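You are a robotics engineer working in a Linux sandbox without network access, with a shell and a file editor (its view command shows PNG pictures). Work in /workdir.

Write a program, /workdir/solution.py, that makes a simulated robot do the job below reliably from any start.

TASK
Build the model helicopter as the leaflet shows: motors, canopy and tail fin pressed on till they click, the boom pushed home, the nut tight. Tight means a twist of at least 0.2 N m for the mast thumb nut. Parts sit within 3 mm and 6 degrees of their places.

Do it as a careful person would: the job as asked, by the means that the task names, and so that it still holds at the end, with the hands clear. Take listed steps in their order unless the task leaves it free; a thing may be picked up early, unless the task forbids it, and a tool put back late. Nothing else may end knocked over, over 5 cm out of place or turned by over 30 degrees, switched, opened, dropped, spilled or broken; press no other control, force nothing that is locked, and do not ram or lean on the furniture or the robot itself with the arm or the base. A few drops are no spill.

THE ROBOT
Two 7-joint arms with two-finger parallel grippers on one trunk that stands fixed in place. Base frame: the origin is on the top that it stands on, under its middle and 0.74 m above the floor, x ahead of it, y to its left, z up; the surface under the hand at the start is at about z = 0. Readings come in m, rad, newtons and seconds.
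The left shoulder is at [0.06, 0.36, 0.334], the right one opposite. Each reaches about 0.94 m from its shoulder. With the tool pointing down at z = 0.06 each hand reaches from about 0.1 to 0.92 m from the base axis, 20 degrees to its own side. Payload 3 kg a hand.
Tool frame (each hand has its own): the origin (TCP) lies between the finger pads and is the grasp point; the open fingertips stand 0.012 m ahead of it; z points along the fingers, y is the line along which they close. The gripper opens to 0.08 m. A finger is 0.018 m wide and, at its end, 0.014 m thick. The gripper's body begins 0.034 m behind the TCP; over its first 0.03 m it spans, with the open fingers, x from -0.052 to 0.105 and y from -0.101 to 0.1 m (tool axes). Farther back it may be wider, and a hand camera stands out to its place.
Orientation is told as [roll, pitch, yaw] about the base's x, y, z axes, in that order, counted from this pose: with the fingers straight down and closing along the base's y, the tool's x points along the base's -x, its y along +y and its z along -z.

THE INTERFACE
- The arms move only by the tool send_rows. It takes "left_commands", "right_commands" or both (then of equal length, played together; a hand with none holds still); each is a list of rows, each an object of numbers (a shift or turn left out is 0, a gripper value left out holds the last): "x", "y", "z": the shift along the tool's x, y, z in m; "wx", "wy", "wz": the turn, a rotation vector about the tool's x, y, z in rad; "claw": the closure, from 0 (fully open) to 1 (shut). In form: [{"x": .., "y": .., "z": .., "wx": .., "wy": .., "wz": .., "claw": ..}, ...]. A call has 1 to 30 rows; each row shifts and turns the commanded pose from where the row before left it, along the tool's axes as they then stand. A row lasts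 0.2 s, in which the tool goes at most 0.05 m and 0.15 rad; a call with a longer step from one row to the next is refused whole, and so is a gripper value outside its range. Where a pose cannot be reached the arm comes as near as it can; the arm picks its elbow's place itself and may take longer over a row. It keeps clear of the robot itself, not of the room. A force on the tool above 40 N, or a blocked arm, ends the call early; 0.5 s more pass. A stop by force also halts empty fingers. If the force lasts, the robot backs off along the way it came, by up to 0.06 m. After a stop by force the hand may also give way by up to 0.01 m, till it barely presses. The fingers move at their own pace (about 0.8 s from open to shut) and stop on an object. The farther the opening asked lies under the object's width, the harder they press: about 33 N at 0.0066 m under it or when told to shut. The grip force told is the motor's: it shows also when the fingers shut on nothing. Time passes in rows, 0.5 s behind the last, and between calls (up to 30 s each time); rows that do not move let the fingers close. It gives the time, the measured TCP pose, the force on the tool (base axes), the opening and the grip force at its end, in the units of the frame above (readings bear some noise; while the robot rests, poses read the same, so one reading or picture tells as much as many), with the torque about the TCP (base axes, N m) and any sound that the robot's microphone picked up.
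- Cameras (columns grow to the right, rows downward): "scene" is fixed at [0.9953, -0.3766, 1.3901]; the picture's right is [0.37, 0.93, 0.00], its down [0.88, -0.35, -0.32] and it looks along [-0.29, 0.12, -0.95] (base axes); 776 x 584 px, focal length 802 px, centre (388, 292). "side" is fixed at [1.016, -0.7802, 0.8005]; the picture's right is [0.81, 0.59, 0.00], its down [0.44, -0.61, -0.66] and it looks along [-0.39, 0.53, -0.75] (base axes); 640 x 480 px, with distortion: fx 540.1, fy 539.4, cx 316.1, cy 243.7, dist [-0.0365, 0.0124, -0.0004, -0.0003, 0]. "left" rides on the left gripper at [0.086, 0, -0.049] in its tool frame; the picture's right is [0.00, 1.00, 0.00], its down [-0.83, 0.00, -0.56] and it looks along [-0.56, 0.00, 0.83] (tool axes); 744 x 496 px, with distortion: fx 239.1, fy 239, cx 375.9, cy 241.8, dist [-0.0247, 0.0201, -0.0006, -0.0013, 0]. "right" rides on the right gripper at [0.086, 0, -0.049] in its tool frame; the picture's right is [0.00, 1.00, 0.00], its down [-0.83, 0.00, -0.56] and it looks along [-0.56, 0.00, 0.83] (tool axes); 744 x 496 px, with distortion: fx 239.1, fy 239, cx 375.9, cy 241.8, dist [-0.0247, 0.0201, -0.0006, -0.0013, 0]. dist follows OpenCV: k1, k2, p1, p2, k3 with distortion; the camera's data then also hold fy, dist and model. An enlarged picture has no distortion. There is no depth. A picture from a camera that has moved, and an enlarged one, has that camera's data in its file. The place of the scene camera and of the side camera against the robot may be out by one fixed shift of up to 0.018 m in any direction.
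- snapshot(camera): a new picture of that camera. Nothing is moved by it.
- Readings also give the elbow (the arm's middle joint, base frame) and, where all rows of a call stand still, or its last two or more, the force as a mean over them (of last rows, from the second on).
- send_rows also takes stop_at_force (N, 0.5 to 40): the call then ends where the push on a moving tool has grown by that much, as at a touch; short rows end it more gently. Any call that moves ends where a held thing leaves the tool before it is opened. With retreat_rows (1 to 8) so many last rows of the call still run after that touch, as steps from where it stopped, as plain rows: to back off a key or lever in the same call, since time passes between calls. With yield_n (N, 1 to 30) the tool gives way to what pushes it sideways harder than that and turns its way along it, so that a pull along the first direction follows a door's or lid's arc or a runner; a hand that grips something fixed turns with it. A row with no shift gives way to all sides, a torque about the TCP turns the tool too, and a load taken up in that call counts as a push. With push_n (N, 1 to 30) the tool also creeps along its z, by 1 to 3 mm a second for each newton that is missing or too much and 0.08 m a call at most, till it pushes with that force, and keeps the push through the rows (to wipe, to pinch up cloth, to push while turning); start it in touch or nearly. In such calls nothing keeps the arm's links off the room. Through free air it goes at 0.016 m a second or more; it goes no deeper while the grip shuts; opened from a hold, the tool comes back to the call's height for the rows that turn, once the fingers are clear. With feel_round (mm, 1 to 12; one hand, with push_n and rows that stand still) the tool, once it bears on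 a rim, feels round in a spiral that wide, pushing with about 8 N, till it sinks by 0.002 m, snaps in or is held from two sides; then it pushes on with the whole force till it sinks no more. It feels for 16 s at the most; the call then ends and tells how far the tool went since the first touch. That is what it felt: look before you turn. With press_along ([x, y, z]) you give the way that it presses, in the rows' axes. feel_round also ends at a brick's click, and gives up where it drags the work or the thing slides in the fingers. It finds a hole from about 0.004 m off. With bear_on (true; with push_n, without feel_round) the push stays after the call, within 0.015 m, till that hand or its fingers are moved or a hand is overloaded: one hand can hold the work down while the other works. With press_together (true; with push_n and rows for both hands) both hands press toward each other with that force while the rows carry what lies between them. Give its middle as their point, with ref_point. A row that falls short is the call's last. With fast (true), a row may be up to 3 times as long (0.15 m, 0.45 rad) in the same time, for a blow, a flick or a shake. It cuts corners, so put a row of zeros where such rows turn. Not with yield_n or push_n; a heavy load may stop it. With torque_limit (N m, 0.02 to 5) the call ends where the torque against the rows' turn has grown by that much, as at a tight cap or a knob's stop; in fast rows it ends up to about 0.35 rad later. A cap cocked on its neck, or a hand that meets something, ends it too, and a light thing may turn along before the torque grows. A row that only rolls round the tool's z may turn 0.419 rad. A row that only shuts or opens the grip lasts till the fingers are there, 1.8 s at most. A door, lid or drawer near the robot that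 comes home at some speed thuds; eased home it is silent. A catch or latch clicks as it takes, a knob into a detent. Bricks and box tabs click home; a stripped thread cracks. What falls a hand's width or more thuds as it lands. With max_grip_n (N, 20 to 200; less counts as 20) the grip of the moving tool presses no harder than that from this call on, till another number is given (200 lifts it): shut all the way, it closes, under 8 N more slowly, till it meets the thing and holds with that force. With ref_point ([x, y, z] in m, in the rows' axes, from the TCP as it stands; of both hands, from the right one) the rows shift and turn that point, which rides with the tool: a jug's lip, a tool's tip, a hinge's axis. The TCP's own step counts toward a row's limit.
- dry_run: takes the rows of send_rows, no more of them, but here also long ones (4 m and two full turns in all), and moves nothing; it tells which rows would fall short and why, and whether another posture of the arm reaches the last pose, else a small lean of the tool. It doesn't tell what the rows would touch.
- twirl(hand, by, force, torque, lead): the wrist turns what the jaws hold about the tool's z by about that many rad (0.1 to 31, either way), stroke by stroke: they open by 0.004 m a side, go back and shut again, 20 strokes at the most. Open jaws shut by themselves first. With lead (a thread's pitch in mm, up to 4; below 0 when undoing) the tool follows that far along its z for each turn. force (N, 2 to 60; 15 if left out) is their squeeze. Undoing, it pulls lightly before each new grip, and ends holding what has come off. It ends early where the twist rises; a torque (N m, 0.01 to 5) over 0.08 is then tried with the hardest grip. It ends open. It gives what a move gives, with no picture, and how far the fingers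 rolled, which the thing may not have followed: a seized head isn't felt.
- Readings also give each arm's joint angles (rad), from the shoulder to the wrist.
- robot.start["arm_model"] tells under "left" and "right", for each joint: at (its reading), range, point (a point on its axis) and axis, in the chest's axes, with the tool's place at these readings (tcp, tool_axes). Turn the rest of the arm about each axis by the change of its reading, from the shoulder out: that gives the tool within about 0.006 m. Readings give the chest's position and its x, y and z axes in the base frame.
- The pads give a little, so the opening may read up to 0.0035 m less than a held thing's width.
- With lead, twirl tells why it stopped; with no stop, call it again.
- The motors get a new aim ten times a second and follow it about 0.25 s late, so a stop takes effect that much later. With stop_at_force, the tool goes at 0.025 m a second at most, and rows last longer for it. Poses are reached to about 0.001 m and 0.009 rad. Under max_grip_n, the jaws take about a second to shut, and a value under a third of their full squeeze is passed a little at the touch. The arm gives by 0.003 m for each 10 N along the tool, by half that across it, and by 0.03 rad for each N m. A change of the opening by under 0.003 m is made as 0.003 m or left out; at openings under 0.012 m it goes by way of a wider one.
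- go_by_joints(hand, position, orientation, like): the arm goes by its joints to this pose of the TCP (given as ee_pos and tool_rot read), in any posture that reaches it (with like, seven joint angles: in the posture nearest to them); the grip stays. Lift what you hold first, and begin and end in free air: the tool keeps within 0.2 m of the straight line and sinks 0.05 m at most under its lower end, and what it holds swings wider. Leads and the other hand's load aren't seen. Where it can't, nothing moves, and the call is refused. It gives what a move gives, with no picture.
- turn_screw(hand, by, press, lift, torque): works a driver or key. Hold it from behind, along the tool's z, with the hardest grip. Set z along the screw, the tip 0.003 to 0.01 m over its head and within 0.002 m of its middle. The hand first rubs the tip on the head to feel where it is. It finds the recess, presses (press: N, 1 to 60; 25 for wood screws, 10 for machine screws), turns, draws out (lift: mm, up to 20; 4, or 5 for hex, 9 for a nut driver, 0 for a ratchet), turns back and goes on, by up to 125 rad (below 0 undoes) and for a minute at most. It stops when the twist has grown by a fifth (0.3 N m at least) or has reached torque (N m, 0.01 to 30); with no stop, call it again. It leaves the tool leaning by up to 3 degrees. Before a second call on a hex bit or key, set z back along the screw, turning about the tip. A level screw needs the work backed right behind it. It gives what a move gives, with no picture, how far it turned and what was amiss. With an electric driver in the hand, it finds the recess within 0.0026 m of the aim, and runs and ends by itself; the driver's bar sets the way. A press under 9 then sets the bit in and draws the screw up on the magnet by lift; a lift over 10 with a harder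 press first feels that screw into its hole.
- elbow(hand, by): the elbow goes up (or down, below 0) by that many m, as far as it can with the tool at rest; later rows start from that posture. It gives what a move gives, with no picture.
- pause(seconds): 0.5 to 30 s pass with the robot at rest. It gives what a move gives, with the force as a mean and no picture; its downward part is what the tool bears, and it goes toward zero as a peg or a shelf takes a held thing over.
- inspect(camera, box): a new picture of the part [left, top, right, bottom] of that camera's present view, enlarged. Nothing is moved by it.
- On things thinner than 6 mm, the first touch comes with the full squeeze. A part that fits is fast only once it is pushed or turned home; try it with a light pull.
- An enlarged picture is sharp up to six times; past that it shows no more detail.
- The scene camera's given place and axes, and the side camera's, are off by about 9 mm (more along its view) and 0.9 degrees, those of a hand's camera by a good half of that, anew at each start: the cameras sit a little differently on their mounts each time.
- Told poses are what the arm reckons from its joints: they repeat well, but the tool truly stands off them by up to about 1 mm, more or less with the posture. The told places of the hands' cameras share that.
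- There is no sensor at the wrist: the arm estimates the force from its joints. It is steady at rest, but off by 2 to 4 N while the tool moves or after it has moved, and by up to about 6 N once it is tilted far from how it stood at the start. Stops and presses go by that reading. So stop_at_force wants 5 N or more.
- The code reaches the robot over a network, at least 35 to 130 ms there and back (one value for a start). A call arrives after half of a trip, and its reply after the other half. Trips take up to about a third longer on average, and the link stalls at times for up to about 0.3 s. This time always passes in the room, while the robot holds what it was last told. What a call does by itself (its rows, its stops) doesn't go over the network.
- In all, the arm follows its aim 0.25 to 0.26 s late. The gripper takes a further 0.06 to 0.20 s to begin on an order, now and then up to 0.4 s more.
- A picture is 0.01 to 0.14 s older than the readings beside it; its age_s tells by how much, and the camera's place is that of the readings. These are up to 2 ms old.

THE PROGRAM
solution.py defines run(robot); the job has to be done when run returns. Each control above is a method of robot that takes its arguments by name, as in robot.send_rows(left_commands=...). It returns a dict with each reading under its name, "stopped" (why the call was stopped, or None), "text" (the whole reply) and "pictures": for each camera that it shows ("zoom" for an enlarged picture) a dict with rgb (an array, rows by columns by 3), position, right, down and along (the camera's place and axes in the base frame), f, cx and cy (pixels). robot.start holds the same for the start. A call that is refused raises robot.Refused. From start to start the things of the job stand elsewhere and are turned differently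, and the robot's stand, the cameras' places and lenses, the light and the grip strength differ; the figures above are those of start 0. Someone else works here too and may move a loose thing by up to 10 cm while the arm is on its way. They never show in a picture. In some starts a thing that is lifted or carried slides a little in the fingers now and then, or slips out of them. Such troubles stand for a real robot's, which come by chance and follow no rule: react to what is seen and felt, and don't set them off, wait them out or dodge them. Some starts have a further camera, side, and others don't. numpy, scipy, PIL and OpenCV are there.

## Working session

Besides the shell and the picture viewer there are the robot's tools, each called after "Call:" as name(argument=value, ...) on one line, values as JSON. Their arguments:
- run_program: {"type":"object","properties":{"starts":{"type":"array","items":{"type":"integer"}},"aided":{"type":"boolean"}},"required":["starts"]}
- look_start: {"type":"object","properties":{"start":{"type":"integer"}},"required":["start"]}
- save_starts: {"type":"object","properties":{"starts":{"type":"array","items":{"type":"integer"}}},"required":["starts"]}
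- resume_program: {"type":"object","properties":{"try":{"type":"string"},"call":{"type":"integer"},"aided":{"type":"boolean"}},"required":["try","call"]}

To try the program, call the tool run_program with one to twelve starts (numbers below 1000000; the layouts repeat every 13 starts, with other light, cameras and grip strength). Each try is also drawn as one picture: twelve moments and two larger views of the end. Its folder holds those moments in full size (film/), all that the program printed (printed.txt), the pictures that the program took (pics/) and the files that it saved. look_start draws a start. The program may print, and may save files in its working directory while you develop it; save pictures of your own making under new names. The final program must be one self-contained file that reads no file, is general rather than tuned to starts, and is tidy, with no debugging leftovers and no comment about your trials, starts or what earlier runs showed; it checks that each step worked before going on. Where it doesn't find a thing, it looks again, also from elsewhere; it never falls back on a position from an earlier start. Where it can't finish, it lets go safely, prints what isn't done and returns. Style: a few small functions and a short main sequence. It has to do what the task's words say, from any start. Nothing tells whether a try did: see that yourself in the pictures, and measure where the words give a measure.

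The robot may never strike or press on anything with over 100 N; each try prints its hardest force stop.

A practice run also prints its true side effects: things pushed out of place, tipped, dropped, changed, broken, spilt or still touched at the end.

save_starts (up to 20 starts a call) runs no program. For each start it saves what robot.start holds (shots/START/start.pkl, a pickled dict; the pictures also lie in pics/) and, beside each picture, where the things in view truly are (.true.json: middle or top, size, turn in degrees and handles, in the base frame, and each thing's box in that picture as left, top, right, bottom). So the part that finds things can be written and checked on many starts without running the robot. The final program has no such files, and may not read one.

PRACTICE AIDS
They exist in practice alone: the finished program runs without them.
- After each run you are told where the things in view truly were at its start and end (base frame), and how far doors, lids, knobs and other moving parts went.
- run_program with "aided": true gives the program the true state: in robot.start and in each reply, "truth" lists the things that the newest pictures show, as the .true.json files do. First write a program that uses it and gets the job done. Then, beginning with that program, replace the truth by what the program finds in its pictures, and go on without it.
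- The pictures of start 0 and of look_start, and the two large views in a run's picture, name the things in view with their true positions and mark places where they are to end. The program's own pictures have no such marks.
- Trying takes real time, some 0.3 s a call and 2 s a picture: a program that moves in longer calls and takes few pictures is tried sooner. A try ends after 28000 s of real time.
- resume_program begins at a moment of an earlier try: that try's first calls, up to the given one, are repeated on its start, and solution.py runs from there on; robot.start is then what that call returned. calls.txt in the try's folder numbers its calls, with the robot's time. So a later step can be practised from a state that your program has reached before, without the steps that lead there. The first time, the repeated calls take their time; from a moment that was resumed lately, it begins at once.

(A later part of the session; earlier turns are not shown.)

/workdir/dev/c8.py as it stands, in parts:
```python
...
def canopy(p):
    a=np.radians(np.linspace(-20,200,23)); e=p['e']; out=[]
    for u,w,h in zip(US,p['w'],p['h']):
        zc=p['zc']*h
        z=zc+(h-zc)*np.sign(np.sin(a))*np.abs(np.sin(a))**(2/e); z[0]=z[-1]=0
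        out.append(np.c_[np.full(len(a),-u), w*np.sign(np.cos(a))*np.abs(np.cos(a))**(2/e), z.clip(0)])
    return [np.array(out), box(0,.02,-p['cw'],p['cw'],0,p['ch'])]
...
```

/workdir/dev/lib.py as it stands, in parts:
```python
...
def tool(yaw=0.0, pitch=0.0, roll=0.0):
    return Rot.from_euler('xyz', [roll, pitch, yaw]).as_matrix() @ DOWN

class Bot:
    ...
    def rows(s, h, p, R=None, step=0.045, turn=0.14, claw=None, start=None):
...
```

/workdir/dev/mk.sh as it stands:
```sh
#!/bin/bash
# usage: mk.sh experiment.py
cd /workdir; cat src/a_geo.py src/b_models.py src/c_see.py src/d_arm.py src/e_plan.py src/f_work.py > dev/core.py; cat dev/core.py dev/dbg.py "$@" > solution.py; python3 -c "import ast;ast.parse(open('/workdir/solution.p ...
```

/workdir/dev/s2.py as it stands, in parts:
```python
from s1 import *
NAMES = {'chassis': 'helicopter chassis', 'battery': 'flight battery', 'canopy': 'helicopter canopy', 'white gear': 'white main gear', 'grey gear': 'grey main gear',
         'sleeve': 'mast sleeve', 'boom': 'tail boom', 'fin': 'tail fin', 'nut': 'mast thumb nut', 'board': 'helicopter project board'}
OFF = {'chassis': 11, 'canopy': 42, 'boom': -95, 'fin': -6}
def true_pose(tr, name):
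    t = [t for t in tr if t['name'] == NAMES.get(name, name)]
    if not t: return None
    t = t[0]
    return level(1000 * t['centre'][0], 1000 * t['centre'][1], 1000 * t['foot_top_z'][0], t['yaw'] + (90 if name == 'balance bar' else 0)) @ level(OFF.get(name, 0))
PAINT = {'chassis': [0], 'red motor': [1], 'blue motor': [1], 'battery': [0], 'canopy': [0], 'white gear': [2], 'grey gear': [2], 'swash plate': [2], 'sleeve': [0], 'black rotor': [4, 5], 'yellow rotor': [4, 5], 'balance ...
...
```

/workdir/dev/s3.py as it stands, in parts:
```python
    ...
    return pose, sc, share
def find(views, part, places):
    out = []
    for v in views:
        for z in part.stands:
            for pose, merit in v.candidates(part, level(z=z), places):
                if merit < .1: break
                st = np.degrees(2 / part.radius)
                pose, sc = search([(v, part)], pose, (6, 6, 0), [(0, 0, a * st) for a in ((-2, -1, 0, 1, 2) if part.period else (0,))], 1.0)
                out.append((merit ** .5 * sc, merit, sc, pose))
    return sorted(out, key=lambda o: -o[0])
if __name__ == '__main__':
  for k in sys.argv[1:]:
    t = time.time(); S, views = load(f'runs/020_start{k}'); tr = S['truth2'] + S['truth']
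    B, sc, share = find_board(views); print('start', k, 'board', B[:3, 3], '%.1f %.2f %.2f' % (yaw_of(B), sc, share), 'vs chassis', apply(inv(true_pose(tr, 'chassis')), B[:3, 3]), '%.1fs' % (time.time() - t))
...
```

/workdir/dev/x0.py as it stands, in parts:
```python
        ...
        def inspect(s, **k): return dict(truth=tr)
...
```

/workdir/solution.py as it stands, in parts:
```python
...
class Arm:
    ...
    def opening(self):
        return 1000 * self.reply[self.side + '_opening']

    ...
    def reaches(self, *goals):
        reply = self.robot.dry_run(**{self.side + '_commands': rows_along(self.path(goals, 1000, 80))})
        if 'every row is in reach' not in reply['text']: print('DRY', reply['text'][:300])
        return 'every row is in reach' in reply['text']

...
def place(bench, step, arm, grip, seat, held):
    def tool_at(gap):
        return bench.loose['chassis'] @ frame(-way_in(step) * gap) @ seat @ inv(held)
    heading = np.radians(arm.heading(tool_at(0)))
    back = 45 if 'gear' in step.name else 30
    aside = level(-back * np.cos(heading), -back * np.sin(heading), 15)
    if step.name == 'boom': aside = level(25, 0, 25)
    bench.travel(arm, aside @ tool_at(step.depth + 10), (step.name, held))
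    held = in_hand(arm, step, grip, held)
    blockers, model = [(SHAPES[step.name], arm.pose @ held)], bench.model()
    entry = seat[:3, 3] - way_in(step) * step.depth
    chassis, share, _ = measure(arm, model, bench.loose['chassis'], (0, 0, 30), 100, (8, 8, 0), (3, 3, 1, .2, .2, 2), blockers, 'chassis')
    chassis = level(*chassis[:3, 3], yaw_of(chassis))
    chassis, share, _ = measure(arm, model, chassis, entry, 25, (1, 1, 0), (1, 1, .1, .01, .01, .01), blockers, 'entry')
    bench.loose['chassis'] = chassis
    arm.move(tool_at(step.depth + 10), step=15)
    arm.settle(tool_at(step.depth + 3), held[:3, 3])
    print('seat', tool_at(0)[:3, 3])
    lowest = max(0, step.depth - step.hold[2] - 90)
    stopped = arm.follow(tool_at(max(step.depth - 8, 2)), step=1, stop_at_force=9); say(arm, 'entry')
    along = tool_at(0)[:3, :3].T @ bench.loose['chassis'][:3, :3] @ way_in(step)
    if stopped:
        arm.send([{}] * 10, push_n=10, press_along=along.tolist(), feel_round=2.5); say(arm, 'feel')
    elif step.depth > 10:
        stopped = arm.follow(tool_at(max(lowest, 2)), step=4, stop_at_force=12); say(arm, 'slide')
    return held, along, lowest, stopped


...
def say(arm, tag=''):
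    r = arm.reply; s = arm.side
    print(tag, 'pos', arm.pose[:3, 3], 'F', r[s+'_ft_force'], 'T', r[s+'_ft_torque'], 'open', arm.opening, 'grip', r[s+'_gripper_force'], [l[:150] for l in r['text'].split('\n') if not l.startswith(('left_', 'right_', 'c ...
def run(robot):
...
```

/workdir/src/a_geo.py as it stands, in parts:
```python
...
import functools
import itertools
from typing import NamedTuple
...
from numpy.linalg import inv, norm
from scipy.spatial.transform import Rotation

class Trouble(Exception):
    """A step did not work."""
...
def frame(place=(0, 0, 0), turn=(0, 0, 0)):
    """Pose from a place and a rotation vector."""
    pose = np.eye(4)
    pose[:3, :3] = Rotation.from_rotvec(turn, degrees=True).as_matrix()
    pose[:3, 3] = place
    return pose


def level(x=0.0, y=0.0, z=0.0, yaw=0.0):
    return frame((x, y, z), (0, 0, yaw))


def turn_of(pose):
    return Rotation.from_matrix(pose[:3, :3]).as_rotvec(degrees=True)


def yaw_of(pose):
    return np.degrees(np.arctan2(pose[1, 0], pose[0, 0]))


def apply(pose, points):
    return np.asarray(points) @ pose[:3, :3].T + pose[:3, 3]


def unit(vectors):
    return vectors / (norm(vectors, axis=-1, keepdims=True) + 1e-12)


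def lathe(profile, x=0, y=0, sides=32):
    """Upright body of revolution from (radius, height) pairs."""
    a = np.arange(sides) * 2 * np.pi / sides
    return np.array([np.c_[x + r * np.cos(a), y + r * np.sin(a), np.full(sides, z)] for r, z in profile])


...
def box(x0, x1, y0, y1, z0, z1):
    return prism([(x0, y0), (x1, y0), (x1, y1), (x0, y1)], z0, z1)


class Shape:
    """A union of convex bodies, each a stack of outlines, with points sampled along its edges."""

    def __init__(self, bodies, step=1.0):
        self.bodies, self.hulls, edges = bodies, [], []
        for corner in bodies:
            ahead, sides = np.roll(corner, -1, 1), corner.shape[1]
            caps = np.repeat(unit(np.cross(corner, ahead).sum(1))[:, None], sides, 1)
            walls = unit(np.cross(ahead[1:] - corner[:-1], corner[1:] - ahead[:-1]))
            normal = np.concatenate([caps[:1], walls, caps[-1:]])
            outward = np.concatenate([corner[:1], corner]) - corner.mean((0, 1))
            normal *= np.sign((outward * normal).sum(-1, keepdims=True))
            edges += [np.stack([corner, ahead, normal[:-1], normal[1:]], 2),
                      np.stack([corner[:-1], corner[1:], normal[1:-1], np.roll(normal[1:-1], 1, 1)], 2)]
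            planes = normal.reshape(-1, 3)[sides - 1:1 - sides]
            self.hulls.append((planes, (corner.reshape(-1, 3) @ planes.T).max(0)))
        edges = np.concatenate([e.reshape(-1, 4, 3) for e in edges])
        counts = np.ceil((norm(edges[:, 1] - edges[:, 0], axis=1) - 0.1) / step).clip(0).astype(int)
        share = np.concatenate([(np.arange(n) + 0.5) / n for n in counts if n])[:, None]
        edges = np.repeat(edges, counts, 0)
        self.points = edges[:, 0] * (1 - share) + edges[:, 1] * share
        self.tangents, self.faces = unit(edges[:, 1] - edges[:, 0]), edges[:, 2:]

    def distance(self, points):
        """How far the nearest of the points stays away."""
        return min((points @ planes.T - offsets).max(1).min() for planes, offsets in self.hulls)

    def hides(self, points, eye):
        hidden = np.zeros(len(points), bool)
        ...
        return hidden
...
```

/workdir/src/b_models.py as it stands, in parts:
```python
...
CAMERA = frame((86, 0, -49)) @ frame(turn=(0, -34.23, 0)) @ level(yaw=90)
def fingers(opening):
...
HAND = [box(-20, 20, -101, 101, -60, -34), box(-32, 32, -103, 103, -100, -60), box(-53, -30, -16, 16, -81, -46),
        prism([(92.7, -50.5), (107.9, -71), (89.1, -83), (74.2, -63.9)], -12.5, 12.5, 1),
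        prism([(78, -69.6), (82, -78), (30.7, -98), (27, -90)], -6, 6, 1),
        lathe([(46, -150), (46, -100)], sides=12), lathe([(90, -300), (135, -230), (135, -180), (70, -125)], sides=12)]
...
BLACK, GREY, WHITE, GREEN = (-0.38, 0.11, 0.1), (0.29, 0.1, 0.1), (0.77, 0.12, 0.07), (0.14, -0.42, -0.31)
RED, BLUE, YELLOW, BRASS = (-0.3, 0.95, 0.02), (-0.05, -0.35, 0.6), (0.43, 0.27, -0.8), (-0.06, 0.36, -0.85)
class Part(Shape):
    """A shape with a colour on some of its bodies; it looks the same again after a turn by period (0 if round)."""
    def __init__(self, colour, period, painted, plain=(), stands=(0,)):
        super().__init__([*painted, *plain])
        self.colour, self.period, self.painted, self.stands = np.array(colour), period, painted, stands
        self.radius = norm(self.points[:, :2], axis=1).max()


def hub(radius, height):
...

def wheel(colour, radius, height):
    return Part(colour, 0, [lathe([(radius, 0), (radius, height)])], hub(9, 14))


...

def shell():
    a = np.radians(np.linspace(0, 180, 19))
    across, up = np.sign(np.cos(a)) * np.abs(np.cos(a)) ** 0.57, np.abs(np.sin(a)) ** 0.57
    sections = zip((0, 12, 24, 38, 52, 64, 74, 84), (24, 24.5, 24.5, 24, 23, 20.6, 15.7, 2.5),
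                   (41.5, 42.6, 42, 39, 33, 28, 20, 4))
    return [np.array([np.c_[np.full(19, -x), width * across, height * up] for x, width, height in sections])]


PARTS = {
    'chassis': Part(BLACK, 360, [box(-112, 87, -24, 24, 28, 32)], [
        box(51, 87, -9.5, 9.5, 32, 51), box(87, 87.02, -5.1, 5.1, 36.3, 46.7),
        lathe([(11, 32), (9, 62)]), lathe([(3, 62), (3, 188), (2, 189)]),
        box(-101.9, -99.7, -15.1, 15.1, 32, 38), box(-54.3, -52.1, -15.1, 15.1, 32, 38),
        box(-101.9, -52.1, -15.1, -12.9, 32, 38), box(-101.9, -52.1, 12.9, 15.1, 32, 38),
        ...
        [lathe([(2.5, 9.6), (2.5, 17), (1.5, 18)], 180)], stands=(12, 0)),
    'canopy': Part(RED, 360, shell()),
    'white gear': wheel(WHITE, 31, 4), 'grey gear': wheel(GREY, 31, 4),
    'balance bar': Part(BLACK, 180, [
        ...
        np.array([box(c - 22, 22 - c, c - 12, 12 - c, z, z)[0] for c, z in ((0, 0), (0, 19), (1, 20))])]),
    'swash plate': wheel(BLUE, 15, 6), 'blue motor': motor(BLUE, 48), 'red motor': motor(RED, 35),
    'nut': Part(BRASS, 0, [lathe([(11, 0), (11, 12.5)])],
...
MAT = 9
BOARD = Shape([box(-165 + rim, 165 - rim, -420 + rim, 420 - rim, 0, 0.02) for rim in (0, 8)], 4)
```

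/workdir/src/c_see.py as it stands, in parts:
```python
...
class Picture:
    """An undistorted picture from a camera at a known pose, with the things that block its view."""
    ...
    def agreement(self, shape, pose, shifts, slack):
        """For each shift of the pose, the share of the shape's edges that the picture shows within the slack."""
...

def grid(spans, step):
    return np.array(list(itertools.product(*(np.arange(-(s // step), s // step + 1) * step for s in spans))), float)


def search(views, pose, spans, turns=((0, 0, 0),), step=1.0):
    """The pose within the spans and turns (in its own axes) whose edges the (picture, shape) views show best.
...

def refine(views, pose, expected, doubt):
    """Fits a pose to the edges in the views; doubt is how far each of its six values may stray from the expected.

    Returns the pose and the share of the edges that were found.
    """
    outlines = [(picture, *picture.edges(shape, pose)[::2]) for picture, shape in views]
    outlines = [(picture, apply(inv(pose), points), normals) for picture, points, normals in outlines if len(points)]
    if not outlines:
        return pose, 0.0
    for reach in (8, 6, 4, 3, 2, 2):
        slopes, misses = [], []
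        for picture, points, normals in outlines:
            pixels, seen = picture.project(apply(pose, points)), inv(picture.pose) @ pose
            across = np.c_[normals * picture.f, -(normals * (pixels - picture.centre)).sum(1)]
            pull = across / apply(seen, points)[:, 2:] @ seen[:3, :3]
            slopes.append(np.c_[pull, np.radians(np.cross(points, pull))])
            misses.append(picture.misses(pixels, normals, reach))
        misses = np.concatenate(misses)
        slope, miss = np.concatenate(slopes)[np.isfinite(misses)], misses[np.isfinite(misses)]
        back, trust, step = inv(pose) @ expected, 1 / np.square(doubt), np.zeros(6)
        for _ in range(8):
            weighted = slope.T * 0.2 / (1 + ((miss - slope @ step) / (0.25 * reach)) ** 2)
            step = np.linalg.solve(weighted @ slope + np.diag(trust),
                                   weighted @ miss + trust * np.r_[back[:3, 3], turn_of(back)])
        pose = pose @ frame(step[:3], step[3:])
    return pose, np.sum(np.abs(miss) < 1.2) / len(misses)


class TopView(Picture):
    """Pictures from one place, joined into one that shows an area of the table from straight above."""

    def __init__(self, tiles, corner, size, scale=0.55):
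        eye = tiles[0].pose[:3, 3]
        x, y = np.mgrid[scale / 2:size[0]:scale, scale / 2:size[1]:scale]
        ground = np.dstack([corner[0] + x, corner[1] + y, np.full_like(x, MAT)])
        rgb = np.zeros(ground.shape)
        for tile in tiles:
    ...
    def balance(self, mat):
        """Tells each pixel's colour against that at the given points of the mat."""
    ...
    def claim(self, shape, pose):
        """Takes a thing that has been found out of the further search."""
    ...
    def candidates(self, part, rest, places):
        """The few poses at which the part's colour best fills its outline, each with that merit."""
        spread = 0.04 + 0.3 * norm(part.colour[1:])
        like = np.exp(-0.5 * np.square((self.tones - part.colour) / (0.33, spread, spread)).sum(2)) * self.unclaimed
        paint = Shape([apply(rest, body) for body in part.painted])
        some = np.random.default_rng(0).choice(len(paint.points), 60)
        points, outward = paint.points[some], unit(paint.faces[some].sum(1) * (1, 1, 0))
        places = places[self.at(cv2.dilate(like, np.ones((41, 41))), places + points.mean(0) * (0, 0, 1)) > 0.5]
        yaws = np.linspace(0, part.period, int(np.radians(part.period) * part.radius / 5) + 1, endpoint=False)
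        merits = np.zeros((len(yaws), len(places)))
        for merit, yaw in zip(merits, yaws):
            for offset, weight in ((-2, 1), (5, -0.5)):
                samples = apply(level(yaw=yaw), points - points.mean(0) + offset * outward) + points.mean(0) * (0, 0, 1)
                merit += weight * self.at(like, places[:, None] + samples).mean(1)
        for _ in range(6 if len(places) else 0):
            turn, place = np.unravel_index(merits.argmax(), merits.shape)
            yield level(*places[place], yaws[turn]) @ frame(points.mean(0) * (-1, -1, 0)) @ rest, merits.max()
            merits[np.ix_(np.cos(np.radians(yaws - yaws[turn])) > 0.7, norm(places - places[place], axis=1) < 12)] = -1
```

```bash
cd /workdir; for r in 009 010 011 013 014; do echo "== $r"; grep -E "^(seat|entry|feel|slide|pressed|unloaded|=====|bear|steady|closed)" runs/${r}_start3/printed.txt | sed -e "s/'stops so far[^']*'//" -e 's/ T \[[^]]*\]//' | cut -c1-330; done
```

```text
== 009
== 010
===== red motor
closed 18.0 pos [ 699.5 -279.6   35.9] F [0.0, 0.0, -0.8] open 16.7 grip 42.8 stop None []
seat [ 559.24 -235.4    68.3 ]
entry pos [ 559.2 -235.3   72.8] F [-0.7, -0.2, 0.3] open 16.7 grip 43.3 stop None []
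slide pos [ 559.3 -235.5   70.3] F [-0.9, 0.6, 0.4] open 16.7 grip 42.3 stop None []
pressed pos [ 559.8 -235.5   68.1] F [-13.1, -0.7, 29.9] open 16.7 grip 43.2 stop None ['heard: snap']
===== blue motor
closed 18.0 pos [ 699.  -224.4   35.9] F [0.9, 1.5, -0.7] open 16.7 grip 42.7 stop None []
seat [ 559.97 -164.52   67.39]
entry pos [ 559.9 -165.4   71.4] F [-0.8, -0.1, 3.5] open 16.7 grip 43.4 stop None []
slide pos [ 560.1 -165.3   69.6] F [-1.5, -0.4, 4.1] open 16.7 grip 43.0 stop None []
pressed pos [ 560.3 -164.6   68.2] F [-10.7, -4.8, 29.2] open 16.7 grip 43.1 stop None ['heard: snap']
===== battery
closed 24.0 pos [ 479.3 -364.1   30.9] F [0.2, -1.6, 0.8] open 23.2 grip 43.4 stop None []
seat [ 560.62 -275.92   61.14]
entry pos [ 561.7 -275.8   69.5] F [-1.0, -1.6, 0.6] open 23.2 grip 43.1 stop stopped in row 6 (right hand): the force on the tool changed by as much as was asked; the commanded pose now lies on the row's line, as far along as the tool got ["stopped in row 6 (right hand): the force on the tool changed by as much as was asked; th
pressed pos [ 561.5 -275.7   69.4] F [-2.6, -1.7, 6.2] open 23.2 grip 42.9 stop None []
===== canopy
closed 48.7 pos [ 689.7 -351.1   31.5] F [-0.5, -0.5, -0.2] open 46.5 grip 42.7 stop None []
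seat [ 560.74 -275.55   62.07]
entry pos [ 561.2 -275.    74.8] F [-0.3, -1.5, 0.3] open 46.5 grip 42.6 stop None []
slide pos [ 561.4 -275.4   70.5] F [-0.6, -0.2, 1.3] open 46.5 grip 43.0 stop stopped in row 3 (right hand): the force on the tool changed by as much as was asked; the commanded pose now lies on the row's line, as far along as the tool got ["stopped in row 3 (right hand): the force on the tool changed by as much as was asked; th
pressed pos [ 562.2 -275.8   69.8] F [-7.2, 2.1, 29.0] open 46.5 grip 43.2 stop None []
== 011
feel pos [ 561.4 -278.1   62.7] F [-2.8, -0.4, 1.6] open 23.2 grip 43.2 stop stopped in row 10 (right hand): it sank and bears again, or is held from two sides; the commanded pose is now the measured one ['the right tool went since the first touch: [0.0002, -0.0025, -0.0068]', 'stopped in row 10 (right hand): it sank and bears a
===== canopy
closed 48.7 pos [ 689.2 -351.7   31.5] F [-0.3, -1.3, -1.0] open 46.5 grip 43.3 stop None []
seat [ 561.   -277.73   61.58]
entry pos [ 561.3 -278.6   73.4] F [-1.2, -0.1, -1.1] open 46.5 grip 43.1 stop None []
slide pos [ 561.3 -278.2   65. ] F [-0.2, -0.3, 2.6] open 46.5 grip 42.7 stop None []
pressed pos [ 561.8 -278.4   63.8] F [-11.4, 0.8, 29.1] open 46.5 grip 42.8 stop None ['heard: snap']
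== 013
closed 9.8 pos [705.5 130.3  26.4] F [-0.2, -0.8, -2.7] open 9.0 grip 42.9 []
steady pos [ 561.7 -276.9   64.8] F [0.3, -1.1, 1.1] open 46.5 grip 42.3 []
bear pos [ 561.9 -277.    64.7] F [-1.8, 0.4, 24.7] open 46.800000000000004 grip 43.0 []
seat [562.87 -43.64  51.53]
entry pos [562.8 -18.   51.9] F [-0.5, 0.3, -2.6] open 9.0 grip 43.3 ["stopped in row 12 (left hand): the force on the tool changed by as much as was asked; the commanded pose now lies on the row's line, as far along as t"]
feel pos [563.4 -47.9  51.9] F [-0.1, 0.7, -3.8] open 9.0 grip 42.7 ['the left tool went since the first touch: [0.0, -0.0294, 0.0002]', 'stopped in row 10 (left hand): it sank and bears again, or is held from two sides; the commanded pose is now the measured one']
pressed pos [566.8 -53.5  51. ] F [-1.2, 27.7, -0.8] open 9.0 grip 43.0 []
== 014
closed 14.0 pos [625.9 105.6  24. ] F [-0.5, 0.0, -2.2] open 13.0 grip 43.1 []
seat [565.95  30.54  70.06]
entry pos [566.4  30.4  72.1] F [-0.2, 0.7, -1.8] open 13.0 grip 42.4 []
pressed pos [567.7  30.2  65.5] F [0.0, 2.1, 7.8] open 13.0 grip 43.2 []
pressed pos [568.3  29.9  64.6] F [-0.4, 4.1, 14.1] open 13.0 grip 43.2 []
pressed pos [569.   30.2  62.7] F [-0.7, 5.7, 19.4] open 13.0 grip 43.3 ['heard: snap']
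```

```bash
cd /workdir; python3 - <<'EOF'
s=open('src/a_geo.py').read()
s=s.replace("from scipy.spatial.transform import Rotation","from scipy.spatial import cKDTree\nfrom scipy.spatial.transform import Rotation")
s=s.replace('''def lathe(profile''','''def grid(spans, step):
    return np.array(list(itertools.product(*(np.arange(-(s // step), s // step + 1) * step for s in spans))), float)


def lathe(profile''',1)
s=s.replace('''with points sampled along its edges."""

    def __init__(self, bodies, step=1.0):''','''with points on its edges within reach of its origin."""

    def __init__(self, bodies, step=1.0, reach=np.inf):''')
s=s.replace('''        self.points = edges[:, 0] * (1 - share) + edges[:, 1] * share
        self.tangents, self.faces = unit(edges[:, 1] - edges[:, 0]), edges[:, 2:]
''','''        points = edges[:, 0] * (1 - share) + edges[:, 1] * share
        self.points, edges = (values[norm(points, axis=1) < reach] for values in (points, edges))
        self.tangents, self.faces = unit(edges[:, 1] - edges[:, 0]), edges[:, 2:]
        self.radius = norm(self.points, axis=1).max()
''')
open('src/a_geo.py','w').write(s)

s=open('src/b_models.py').read()
s=s.replace("        self.radius = norm(self.points[:, :2], axis=1).max()\n","")
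s=s.replace('''def wheel(colour, radius, height):
    return Part(colour, 0, [lathe([(radius, 0), (radius, height)])], hub(9, 14))
''','''def gear(colour):
    return Part(colour, 0, [lathe([(31, 0), (31, 4)])], hub(9, 14))
''')
s=s.replace("wheel(WHITE, 31, 4)","gear(WHITE)").replace("wheel(GREY, 31, 4)","gear(GREY)")
s=s.replace("""    'swash plate': wheel(BLUE, 15, 6), 'blue motor'""","""    'swash plate': Part(BLUE, 90, [lathe([(15, 0), (15, 6)])], hub(9, 14) + [
        lathe([(1.5, 6), (1.5, 9)], x, y, 12) for x, y in ((12, 0), (0, 12), (-12, 0), (0, -12))]),
    'blue motor'""")
i=s.index("def shell():"); j=s.index("PARTS = {")
s=s[:i]+'''def canopy():
    a = np.radians(np.linspace(0, 180, 19))
    across, up = np.sign(np.cos(a)) * np.abs(np.cos(a)) ** 0.57, np.abs(np.sin(a)) ** 0.57
    sections = zip((0, 12, 24, 38, 52, 64, 74, 84), (24, 24.5, 24.5, 24, 23, 20.6, 15.7, 2.5),
                   (41.5, 42.6, 42, 39, 33, 28, 20, 4))
    shell = np.array([np.c_[np.full(19, -x), width * across, height * up] for x, width, height in sections])
    under = 0.97 * shell + 0.03 * shell.mean((0, 1))
    return Part(RED, 360, [under[:2], under[5:]], [shell])


'''+s[j:]
s=s.replace("Part(RED, 360, shell())","canopy()")
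s+='''
ANY, LENGTHWISE = tuple(range(0, 360, 15)), tuple(a + b for a in (0, 180) for b in range(-60, 61, 15))


class Step(NamedTuple):
    """How a part is held, and where it goes in the chassis frame (x toward the tail, z up the mast)."""
    name: str
    seat: np.ndarray
    depth: float                # from the first touch to the seat
    hold: tuple                 # the grasp point, in the part's frame
    leans: tuple = (42,)
    headings: tuple = ANY       # of the hand against the part
    way: tuple = (0, 0, -1)     # in which the part goes on
    slack: float = 3.5          # how far short of its seat it may stop when it has gone on properly
    press: tuple = ()           # the tool's place and opening for pressing it home
    clicks: bool = False
    steady: 'Step' = None       # what the other hand holds meanwhile


def on_mast(name, height, hold, yaw=0, **more):
    return Step(name, level(z=height, yaw=yaw), 189 - height, (0, 0, hold), **more)


BOOM = level(55, 0, 36.7) @ frame(turn=(0, 0.7, 0))
NOSE, TAIL = Step('canopy', None, 0, (-24, 0, 22), (42,), (0,)), Step('fin', None, 0, (0, 0, 14.5), (0,), (0,))
STEPS = [
    Step('red motor', level(-36, 0, 32), 12, (0, 0, 27.5), (20, 30), press=((0, 0, 50), 0), clicks=True),
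    Step('blue motor', level(36, 0, 32), 12, (0, 0, 27.5), (20, 30), press=((0, 0, 63), 0), clicks=True),
    Step('battery', level(-77, 0, 32), 6, (0, 0, 21), (30, 45), (0, 180), slack=3),
    Step('canopy', level(-50.7, 0, 32), 20, (-26, 0, 22), (15, 30), (0, 180), slack=4.5,
         press=((-16, 0, 58), 0), clicks=True),
    on_mast('white gear', 62, 19), on_mast('grey gear', 76, 19), on_mast('swash plate', 89.7, 14.5),
    Step('boom', BOOM, 32, (100, 0, 5), (0, 15), (0, 180), (-1, 0, 0), 20, ((204, 0, 11), 0), steady=NOSE),
    Step('fin', BOOM @ level(180, 0, 9.6), 8, (0, 0, 24), (0, 15), (0, 180), slack=3,
         press=((0, 0, 25.5), 7), clicks=True, steady=NOSE),
    on_mast('black rotor', 103.5, 18.5, headings=LENGTHWISE), on_mast('sleeve', 119.4, 22),
    on_mast('yellow rotor', 145.3, 18.5, headings=LENGTHWISE),
    on_mast('balance bar', 161.2, 20, 90, headings=LENGTHWISE),
    on_mast('nut', 177, 13.5, leans=(0,), slack=8.5, steady=TAIL),
]


def width_of(name, grip):
    """The part's width between the pads, with the tool at the given pose against it."""
    x, y, z = apply(inv(grip), PARTS[name].points).T
    return np.ptp(y[(np.abs(x) < 8) & (np.abs(y) < 40) & (z > -6) & (z < 11)])
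'''
open('src/b_models.py','w').write(s)

s=open('src/c_see.py').read()
i=s.index("def grid("); j=s.index("def refine(")
s=s[:i]+'''def search(views, pose, spans, step):
    """The pose nearby whose edges the (picture, shape) views show best, and how well, from 0 to 1.

    The six spans are shifts along the pose's axes and turns about them, told as ways of the shape's rim.
    """
    shifts = grid(spans[:3], step) @ pose[:3, :3].T
    poses = [pose @ frame(turn=np.degrees(way / views[0][1].radius)) for way in grid(spans[3:], step)]
    scores = np.array([np.mean([picture.agreement(shape, turned, shifts, 0.7 * step) for picture, shape in views], 0)
                       for turned in poses])
    turn, shift = np.unravel_index(scores.argmax(), scores.shape)
    return frame(shifts[shift]) @ poses[turn], scores.max()


'''+s[j:]
s=s.replace('''class TopView(''','''def match(views, expected, spans, doubt, step=2.0):
    """Searches coarsely, then finely, and fits."""
    pose, _ = search(views, expected, spans, step)
    pose, _ = search(views, pose, np.minimum(spans, step), step / 3)
    return refine(views, pose, expected, doubt)


class TopView(''')
s=s.replace("part.radius / 5","part.radius / 6")
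s+='''

def find(views, part, places):
    """The likeliest pose of a part that stands at one of the places, and its merit from 0 to 1."""
    found = [(None, 0)]
    for view, height in itertools.product(views, part.stands):
        for pose, filled in view.candidates(part, level(z=height), places):
            if filled > 0.15:
                pose, agreed = search([(view, part)], pose, (6, 6, 0, 0, 0, 4.5 * bool(part.period)), 1.5)
                pose, agreed = search([(view, part)], pose, (1, 1, 0, 0, 0, 1 * bool(part.period)), 1.0)
                found.append((pose, agreed * filled ** 0.5))
    return max(found, key=lambda option: option[1])
'''
open('src/c_see.py','w').write(s)
EOF
cat > src/d_arm.py <<'EOF'


# ---------------------------------------------------------------- the arms

PALM, BODY = Shape(HAND[:1], 20), Shape(HAND, 20)


@functools.cache
def jaws(opening):
    return Shape(fingers(opening), 20)


def grip_pose(place, heading, lean):
    """Tool pose with the camera's side toward the heading and the fingers leaning that way."""
    return level(*place, heading) @ frame(turn=(180, 0, 0)) @ frame(turn=(0, lean, 0))


def heading_of(tool):
    return np.degrees(np.arctan2(tool[0, 1], -tool[1, 1]))


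def camera_pose(data):
    pose = frame(1000 * np.array(data['position']))
    pose[:3, :3] = Rotation.from_matrix(np.c_[data['right'], data['down'], data['along']]).as_matrix()
    return pose


def rows_along(poses):
    steps = (inv(a) @ b for a, b in zip(poses, poses[1:]))
    return [dict(zip(('x', 'y', 'z', 'wx', 'wy', 'wz'), np.r_[s[:3, 3] / 1000, np.radians(turn_of(s))].tolist()))
            for s in steps]


class Arm:
    """One arm with its gripper and hand camera."""

    def __init__(self, robot, side):
        self.robot, self.side, self.reply = robot, side, robot.start
        self.lens = robot.start['pictures'][side]
        self.least_heading = -75 if side == 'left' else 25
        self.mount, self.correction = inv(self.pose) @ camera_pose(self.lens), np.eye(4)
        self.shoulder = 1000 * np.add(robot.start['arm_model'][side]['point'][0], robot.start['chest position'])
        self.parking = grip_pose((430, self.shoulder[1] * 1.35 - 110, 340), 180, 0)
        self.aim, self.clicked = self.pose, False
        self.part = self.held = None        # the name of what it carries, and that thing's pose against the tool
        self.steadies = None                # the step whose part it holds still

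    @property
    def pose(self):
        pose = frame(1000 * np.array(self.reply[self.side + '_ee_pos']))
        pose[:3, :3] = Rotation.from_euler('xyz', self.reply[self.side + '_tool_rot']).as_matrix() * (-1, 1, -1)
        return pose

    @property
    def opening(self):
        return 1000 * self.reply[self.side + '_opening']

    def shapes(self):
        """The hand and its load, each with its pose against the tool."""
        load = [(PARTS[self.part], self.held)] if self.part else []
        return [(jaws(round(self.opening)), np.eye(4)), *load]

    def heading(self, pose):
        """The pose's heading, counted within the range through which this wrist can roll."""
        return (heading_of(pose) - self.least_heading) % 360 + self.least_heading

    def path(self, goals, step=45, swing_step=7.5):
        """Poses at most a row apart that lead from the present aim through the goals."""
        poses = [self.aim]
        for goal in goals:
            here = poses[-1]
            shift, swing = goal[:3, 3] - here[:3, 3], self.heading(goal) - self.heading(here)
            tilt = turn_of(inv(level(yaw=swing) @ here) @ goal)
            count = int(max(norm(shift) / step, np.hypot(swing, norm(tilt)) / swing_step)) + 1
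            for share in np.arange(1, count + 1) / count:
                poses.append(level(*(here[:3, 3] + share * shift), share * swing) @ frame(-here[:3, 3]) @ here
                             @ frame(turn=share * tilt))
        return poses

    def reaches(self, *goals):
        reply = self.robot.dry_run(**{self.side + '_commands': rows_along(self.path(goals, 1000, 80))})
        return 'every row is in reach' in reply['text']

    def send(self, rows, **options):
        """Plays rows and tells why they were stopped, if they were."""
        for first in range(0, len(rows), 30):
            self.reply = self.robot.send_rows(**{self.side + '_commands': rows[first:first + 30]}, **options)
            self.clicked |= bool(re.search('heard.*(snap|click)', self.reply['text']))
            if self.reply['stopped']:
                self.aim = self.pose
                return self.reply['stopped']

    def follow(self, *goals, step=45, **options):
        rows, self.aim = rows_along(self.path(goals, step)), goals[-1]
        return self.send(rows, **options)

    def catch_up(self):
        """Draws the aim toward the measured pose, and tells how far the two were apart."""
        miss = inv(self.aim) @ self.pose
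        apart = max(norm(miss[:3, 3]), 2 * norm(turn_of(miss)))
        gain = 1 if apart > 2.5 else 0.6
        self.aim = self.aim @ frame(gain * miss[:3, 3], gain * turn_of(miss))
        return apart

    def move(self, *goals, **options):
        """Moves through free air and makes sure of the arrival."""
        for _ in range(3):
            stopped = self.follow(*goals, **options)
            apart, goals = self.catch_up(), goals[-1:]
            if not stopped and apart < 2.5:
                return
            if stopped or apart > 25:
                break
        raise Trouble(f'the {self.side} arm did not get where it should ({stopped or "out of reach"})')

    def settle(self, goal, tip=(0, 0, 0)):
        """Moves to a pose and corrects till a point that rides with the tool stands close to its place."""
        for _ in range(5):
            self.move(goal, step=15)
            if norm(apply(goal, tip) - apply(self.pose, tip)) < 0.5:
                break

    def rise(self, height):
        self.move(level(z=max(0, height - self.aim[2, 3])) @ self.aim)

    def park(self):
        if norm(self.aim[:3, 3] - self.parking[:3, 3]) > 10:
            self.rise(300)
            self.move(self.parking)

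    def open_to(self, width, **options):
        self.send([{'claw': float(np.clip(1 - width / 80, 0, 1))}], **options)

    def slanted(self, way):
        """A way to push, slanted toward the shoulder so that the arm's give adds no force to the side."""
        return unit(way + 0.18 * way[2] * unit((self.aim[:3, 3] - self.shoulder) * (1, 1, 0)))

    def bear(self, way, force, **options):
        """Creeps along the way till the tool pushes with that force."""
        self.send([{}] * 10, push_n=force, press_along=(self.aim[:3, :3].T @ way).tolist(), **options)
        self.aim = self.pose

    def twist(self):
        """The torque about the upright, as a mean of several readings."""
        return np.mean([self.robot.pause(seconds=0.5)[self.side + '_ft_torque'][2] for _ in range(8)])

    def look(self, points, margin=8):
        """An enlarged picture of the points."""
        size, f = np.array(self.lens['rgb'].shape[1::-1]), self.lens['f']
        seen = apply(inv(self.pose @ self.mount @ self.correction), points)
        pixels = seen[:, :2] / seen[:, 2:].clip(20) * f + (self.lens['cx'], self.lens['cy'])
        low, high = pixels.min(0).clip(0, size), pixels.max(0).clip(0, size)
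        half = size / 2 * np.clip(((high - low + 2 * margin * f / seen[:, 2].clip(20).min()) / size).max(), 1 / 6, 1)
        middle = np.clip((low + high) / 2, half, size - half)
        window = np.r_[middle - half, middle + half].round().astype(int).tolist()
        data = self.robot.inspect(camera=self.side, box=window)['pictures']['zoom']
        picture = Picture(data, camera_pose(data) @ self.correction)
        picture.tool = camera_pose(data) @ inv(self.mount)
        picture.blockers = [(PALM, picture.tool), (jaws(round(self.opening)), picture.tool)]
        return picture

    def calibrate(self):
        """Finds how the camera sits on its mount from pictures of the fingers."""
        views = []
        for width in (12, 44, 80):
            self.open_to(width)
            shape = Shape(fingers(self.opening))
            picture = self.look(apply(self.pose, shape.points), 16)
            picture.pose, picture.blockers = CAMERA, []
            views.append((picture, shape))
        pose, share = match(views, np.eye(4), (24, 24, 24, 0, 0, 0), (9, 9, 9, 1, 1, 1))
        if share < 0.4:
            raise Trouble(f'the {self.side} camera does not show the fingers clearly')
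        self.correction = inv(self.mount) @ inv(pose) @ CAMERA

    def overview(self, x, y):
        """A view from above of the table around a place."""
        self.rise(330)
        self.move(grip_pose((x, y, 330), 180, 15))
        corners = [(x + dx, y + dy) for dx in (-250, 0) for dy in (-380, 0)]
        tiles = [self.look(box(a, a + 250, b, b + 380, MAT, MAT)[0], 5) for a, b in corners]
        return TopView(tiles, corners[0], (500, 760))
EOF
sed -i 's/^import itertools$/import itertools\nimport re/' src/a_geo.py
cat > src/e_plan.py <<'EOF'


# ---------------------------------------------------------------- the bench

class Bench:
    """What is known of the board and of the things on it."""

    def __init__(self, robot):
        self.arms = [Arm(robot, side) for side in ('left', 'right')]
        self.loose = {}             # poses in the base frame, the chassis among them
        self.fitted = {}            # poses in the chassis frame
        self.home = set()           # the parts that are pressed home or tight
        self.board = self.pegs = None

    def poses(self):
        return {**self.loose, **{name: self.loose['chassis'] @ seat for name, seat in self.fitted.items()}}

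    def model(self, without=None):
        """The bodies of the helicopter as far as it is built."""
        return PARTS['chassis'].bodies + [apply(seat, body) for name, seat in self.fitted.items() if name != without
                                          for body in PARTS[name].bodies]

    def survey(self, wanted, aside=0):
        """Finds the loose parts from above; aside shifts the places from which the cameras look."""
        views = [arm.overview(560, y + aside) for arm, y in zip(self.arms, (160, -380))]
        if self.board is None:
            edges = [(view, BOARD) for view in views]
            board, share = match(edges, level(560, -110, MAT), (120, 300, 0, 0, 0, 120), (99, 99, 0.1, 0.01, 0.01, 9), 5)
            if share < 0.35:
                raise Trouble('the board is not in view')
            self.board = board
        for view in views:
            view.balance(apply(self.board, grid((150, 400, 0), 10)))
        places, self.loose = apply(self.board, grid((165, 420, 0), 3.5)), {}
        for name, part in PARTS.items():
            if name == 'chassis':
                part = Part(BLACK, 360, part.painted, self.model()[1:])
            if name not in self.fitted:
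                pose, merit = find(views, part, places)
                if merit > 0.3:
                    self.loose[name] = pose
                    for view in views:
                        view.claim(part, pose)
        missing = [name for name in wanted if name not in self.loose and name not in self.fitted]
        if missing:
            raise Trouble(f'not found: {", ".join(missing)}')
        if self.pegs is None:
            self.pegs = np.concatenate([apply(self.loose[name], part.points[::20]) for name, part in PARTS.items()])

    def obstacles(self, without=None):
        """Points on the things and under them, and on a slope behind the board that stands for the leaflet."""
        slope = [(-170 - 0.5 * (z + MAT), y, z) for y in range(-540, 541, 12) for z in range(0, 270, 12)]
        things = np.concatenate([apply(pose, PARTS[name].points[::3])
                                 for name, pose in self.poses().items() if name != without])
        return np.concatenate([apply(self.board, slope), things, *(things[::4] * (1, 1, k) for k in (0.3, 0.55, 0.8))])

    def room(self, shapes, pose, obstacles):
        """The gap that (shape, offset) pairs leave to the obstacles and the mat, up to 30."""
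        gaps = [30]
        for shape, offset in shapes:
            corners = np.concatenate([body.reshape(-1, 3) for body in shape.bodies])
            near = apply(inv(pose @ offset), obstacles)
            near = near[((near > corners.min(0) - 30) & (near < corners.max(0) + 30)).all(1)]
            gaps += [shape.distance(near) if len(near) else 30, apply(pose @ offset, corners)[:, 2].min() - MAT]
        return min(gaps)

    def awkwardness(self, arm, pose, opening, obstacles):
        """Grows as the hand nears other things, the end of the arm's reach or the end of the wrist's roll."""
        body, tips = (self.room([(shape, np.eye(4))], pose, obstacles) for shape in (BODY, jaws(round(opening))))
        if body < 1.5 or tips < 0.3:
            return np.inf
        wrist = apply(pose, (0, 0, -207)) - arm.shoulder
        roll = arm.heading(pose) - np.degrees(np.arctan2(wrist[1], wrist[0])) - 160
        return np.exp(-body / 8) * 4 + np.exp(-tips / 3) + np.exp((norm(wrist) - 700) / 40) + (roll / 140) ** 4

    def grips(self, step, pose, arms, opening=None):
        """The ways to put a hand around a part at that pose: (awkwardness, arm, pose of the tool against the part)."""
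        obstacles, options = self.obstacles(step.name), []
        for arm, lean, heading in itertools.product(arms, step.leans, step.headings):
            grip = grip_pose(step.hold, heading, lean)
            grip[2, 3] = max(grip[2, 3], MAT + 13.3 - pose[2, 3])
            width = width_of(step.name, grip) + 14 if opening is None else opening
            options.append((self.awkwardness(arm, pose @ grip, width, obstacles), arm, grip))
        return [option for option in options if option[0] < np.inf]

    def best_grip(self, step, arms, opening=None):
        """The least awkward arm and grip for a part where it is."""
        pose = self.poses()[step.name]
        for _, arm, grip in sorted(self.grips(step, pose, arms, opening), key=lambda option: option[0])[:20]:
            if arm.reaches(level(z=100) @ pose @ grip, pose @ grip):
                return arm, grip
        raise Trouble(f'no hand can get at the {step.name}')

    def plan(self, step):
        """The arm, grip and seat that take a part to its place least awkwardly, or None."""
        start, obstacles, options = self.loose[step.name], self.obstacles(step.name), []
        base = frame((0, 0, drop_of(step))) @ self.loose['chassis']
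        for cost, arm, grip in self.grips(step, start, self.workers(step)):
            for turn in range(0, 360, PARTS[step.name].period or 30):
                seat = step.seat @ level(yaw=turn)
                give = base @ seat @ grip
                swing = abs(arm.heading(start @ grip) - arm.heading(give))
                options.append((cost + swing / 500 + self.awkwardness(arm, give, width_of(step.name, grip) + 9, obstacles),
                                arm, grip, seat))
        for cost, arm, grip, seat in sorted(options, key=lambda option: option[0])[:30]:
            take, give, up = start @ grip, base @ seat @ grip, level(z=120)
            if cost < np.inf and arm.reaches(up @ take, take, up @ take, up @ give, give):
                return arm, grip, seat

    def workers(self, step):
        """The arms that may do a step: if one has to steady the model, the other."""
        if not step.steady:
            return self.arms
        leftward = (self.loose['chassis'] @ step.seat)[1, 3] > self.poses()[step.steady.name][1, 3]
        return self.arms[:1] if leftward else self.arms[1:]

    def free_spot(self, arm, step):
        """A pose on the bare mat at which the hand can leave its load and take it up again well."""
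        obstacles, outline = self.obstacles(), PARTS[arm.part].points[::25]
        taken = cKDTree(np.r_[obstacles, self.pegs, apply(self.board, BOARD.points)][:, :2])
        poses = [self.board @ level(*place, yaw) for place in grid((120, 360, 0), 30) for yaw in range(0, 360, 90)]
        crowding = [np.exp(-taken.query(apply(pose, outline)[:, :2])[0].min() / 15)
                    + norm(pose[:3, 3] - arm.aim[:3, 3]) / 2000 for pose in poses]
        options = []
        for k in np.argsort(crowding)[:24]:
            again = min([option[0] for option in self.grips(step, poses[k], self.workers(step))], default=9)
            now = self.awkwardness(arm, level(z=2) @ poses[k] @ inv(arm.held), arm.opening + 9, obstacles)
            options.append((3 * crowding[k] + now + again, k))
        return poses[min(options)[1]]

    def viewpoint(self, arm, hover, entry, way):
        """A pose near the hover from which the camera sees the entry clearly and about along the way in."""
        probes, obstacles, options = entry + grid((10, 10, 10), 5), self.obstacles(), []
        for offset in itertools.product((-75, -50, -25, 0), (-25, 0, 25), (10, 40, 70)):
            pose = frame(apply(level(yaw=heading_of(hover)), offset)) @ hover
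            seen = apply(inv(pose @ CAMERA), probes)
            shown = (np.abs(seen[:, :2]) < seen[:, 2:] * (1.3, 0.85)).all(1)
            for shape, at in [(PALM, np.eye(4)), *arm.shapes()]:
                shown &= ~shape.hides(apply(inv(pose @ at), probes), (inv(at) @ CAMERA)[:3, 3])
            slant = np.arccos(unit(entry - (pose @ CAMERA)[:3, 3]) @ way)
            tight = max(0, 10 - self.room([(BODY, np.eye(4)), *arm.shapes()], pose, obstacles))
            options.append((tight - shown.mean() + 0.4 * slant + norm(offset) / 500, pose))
        return min(options, key=lambda option: option[0])[1]

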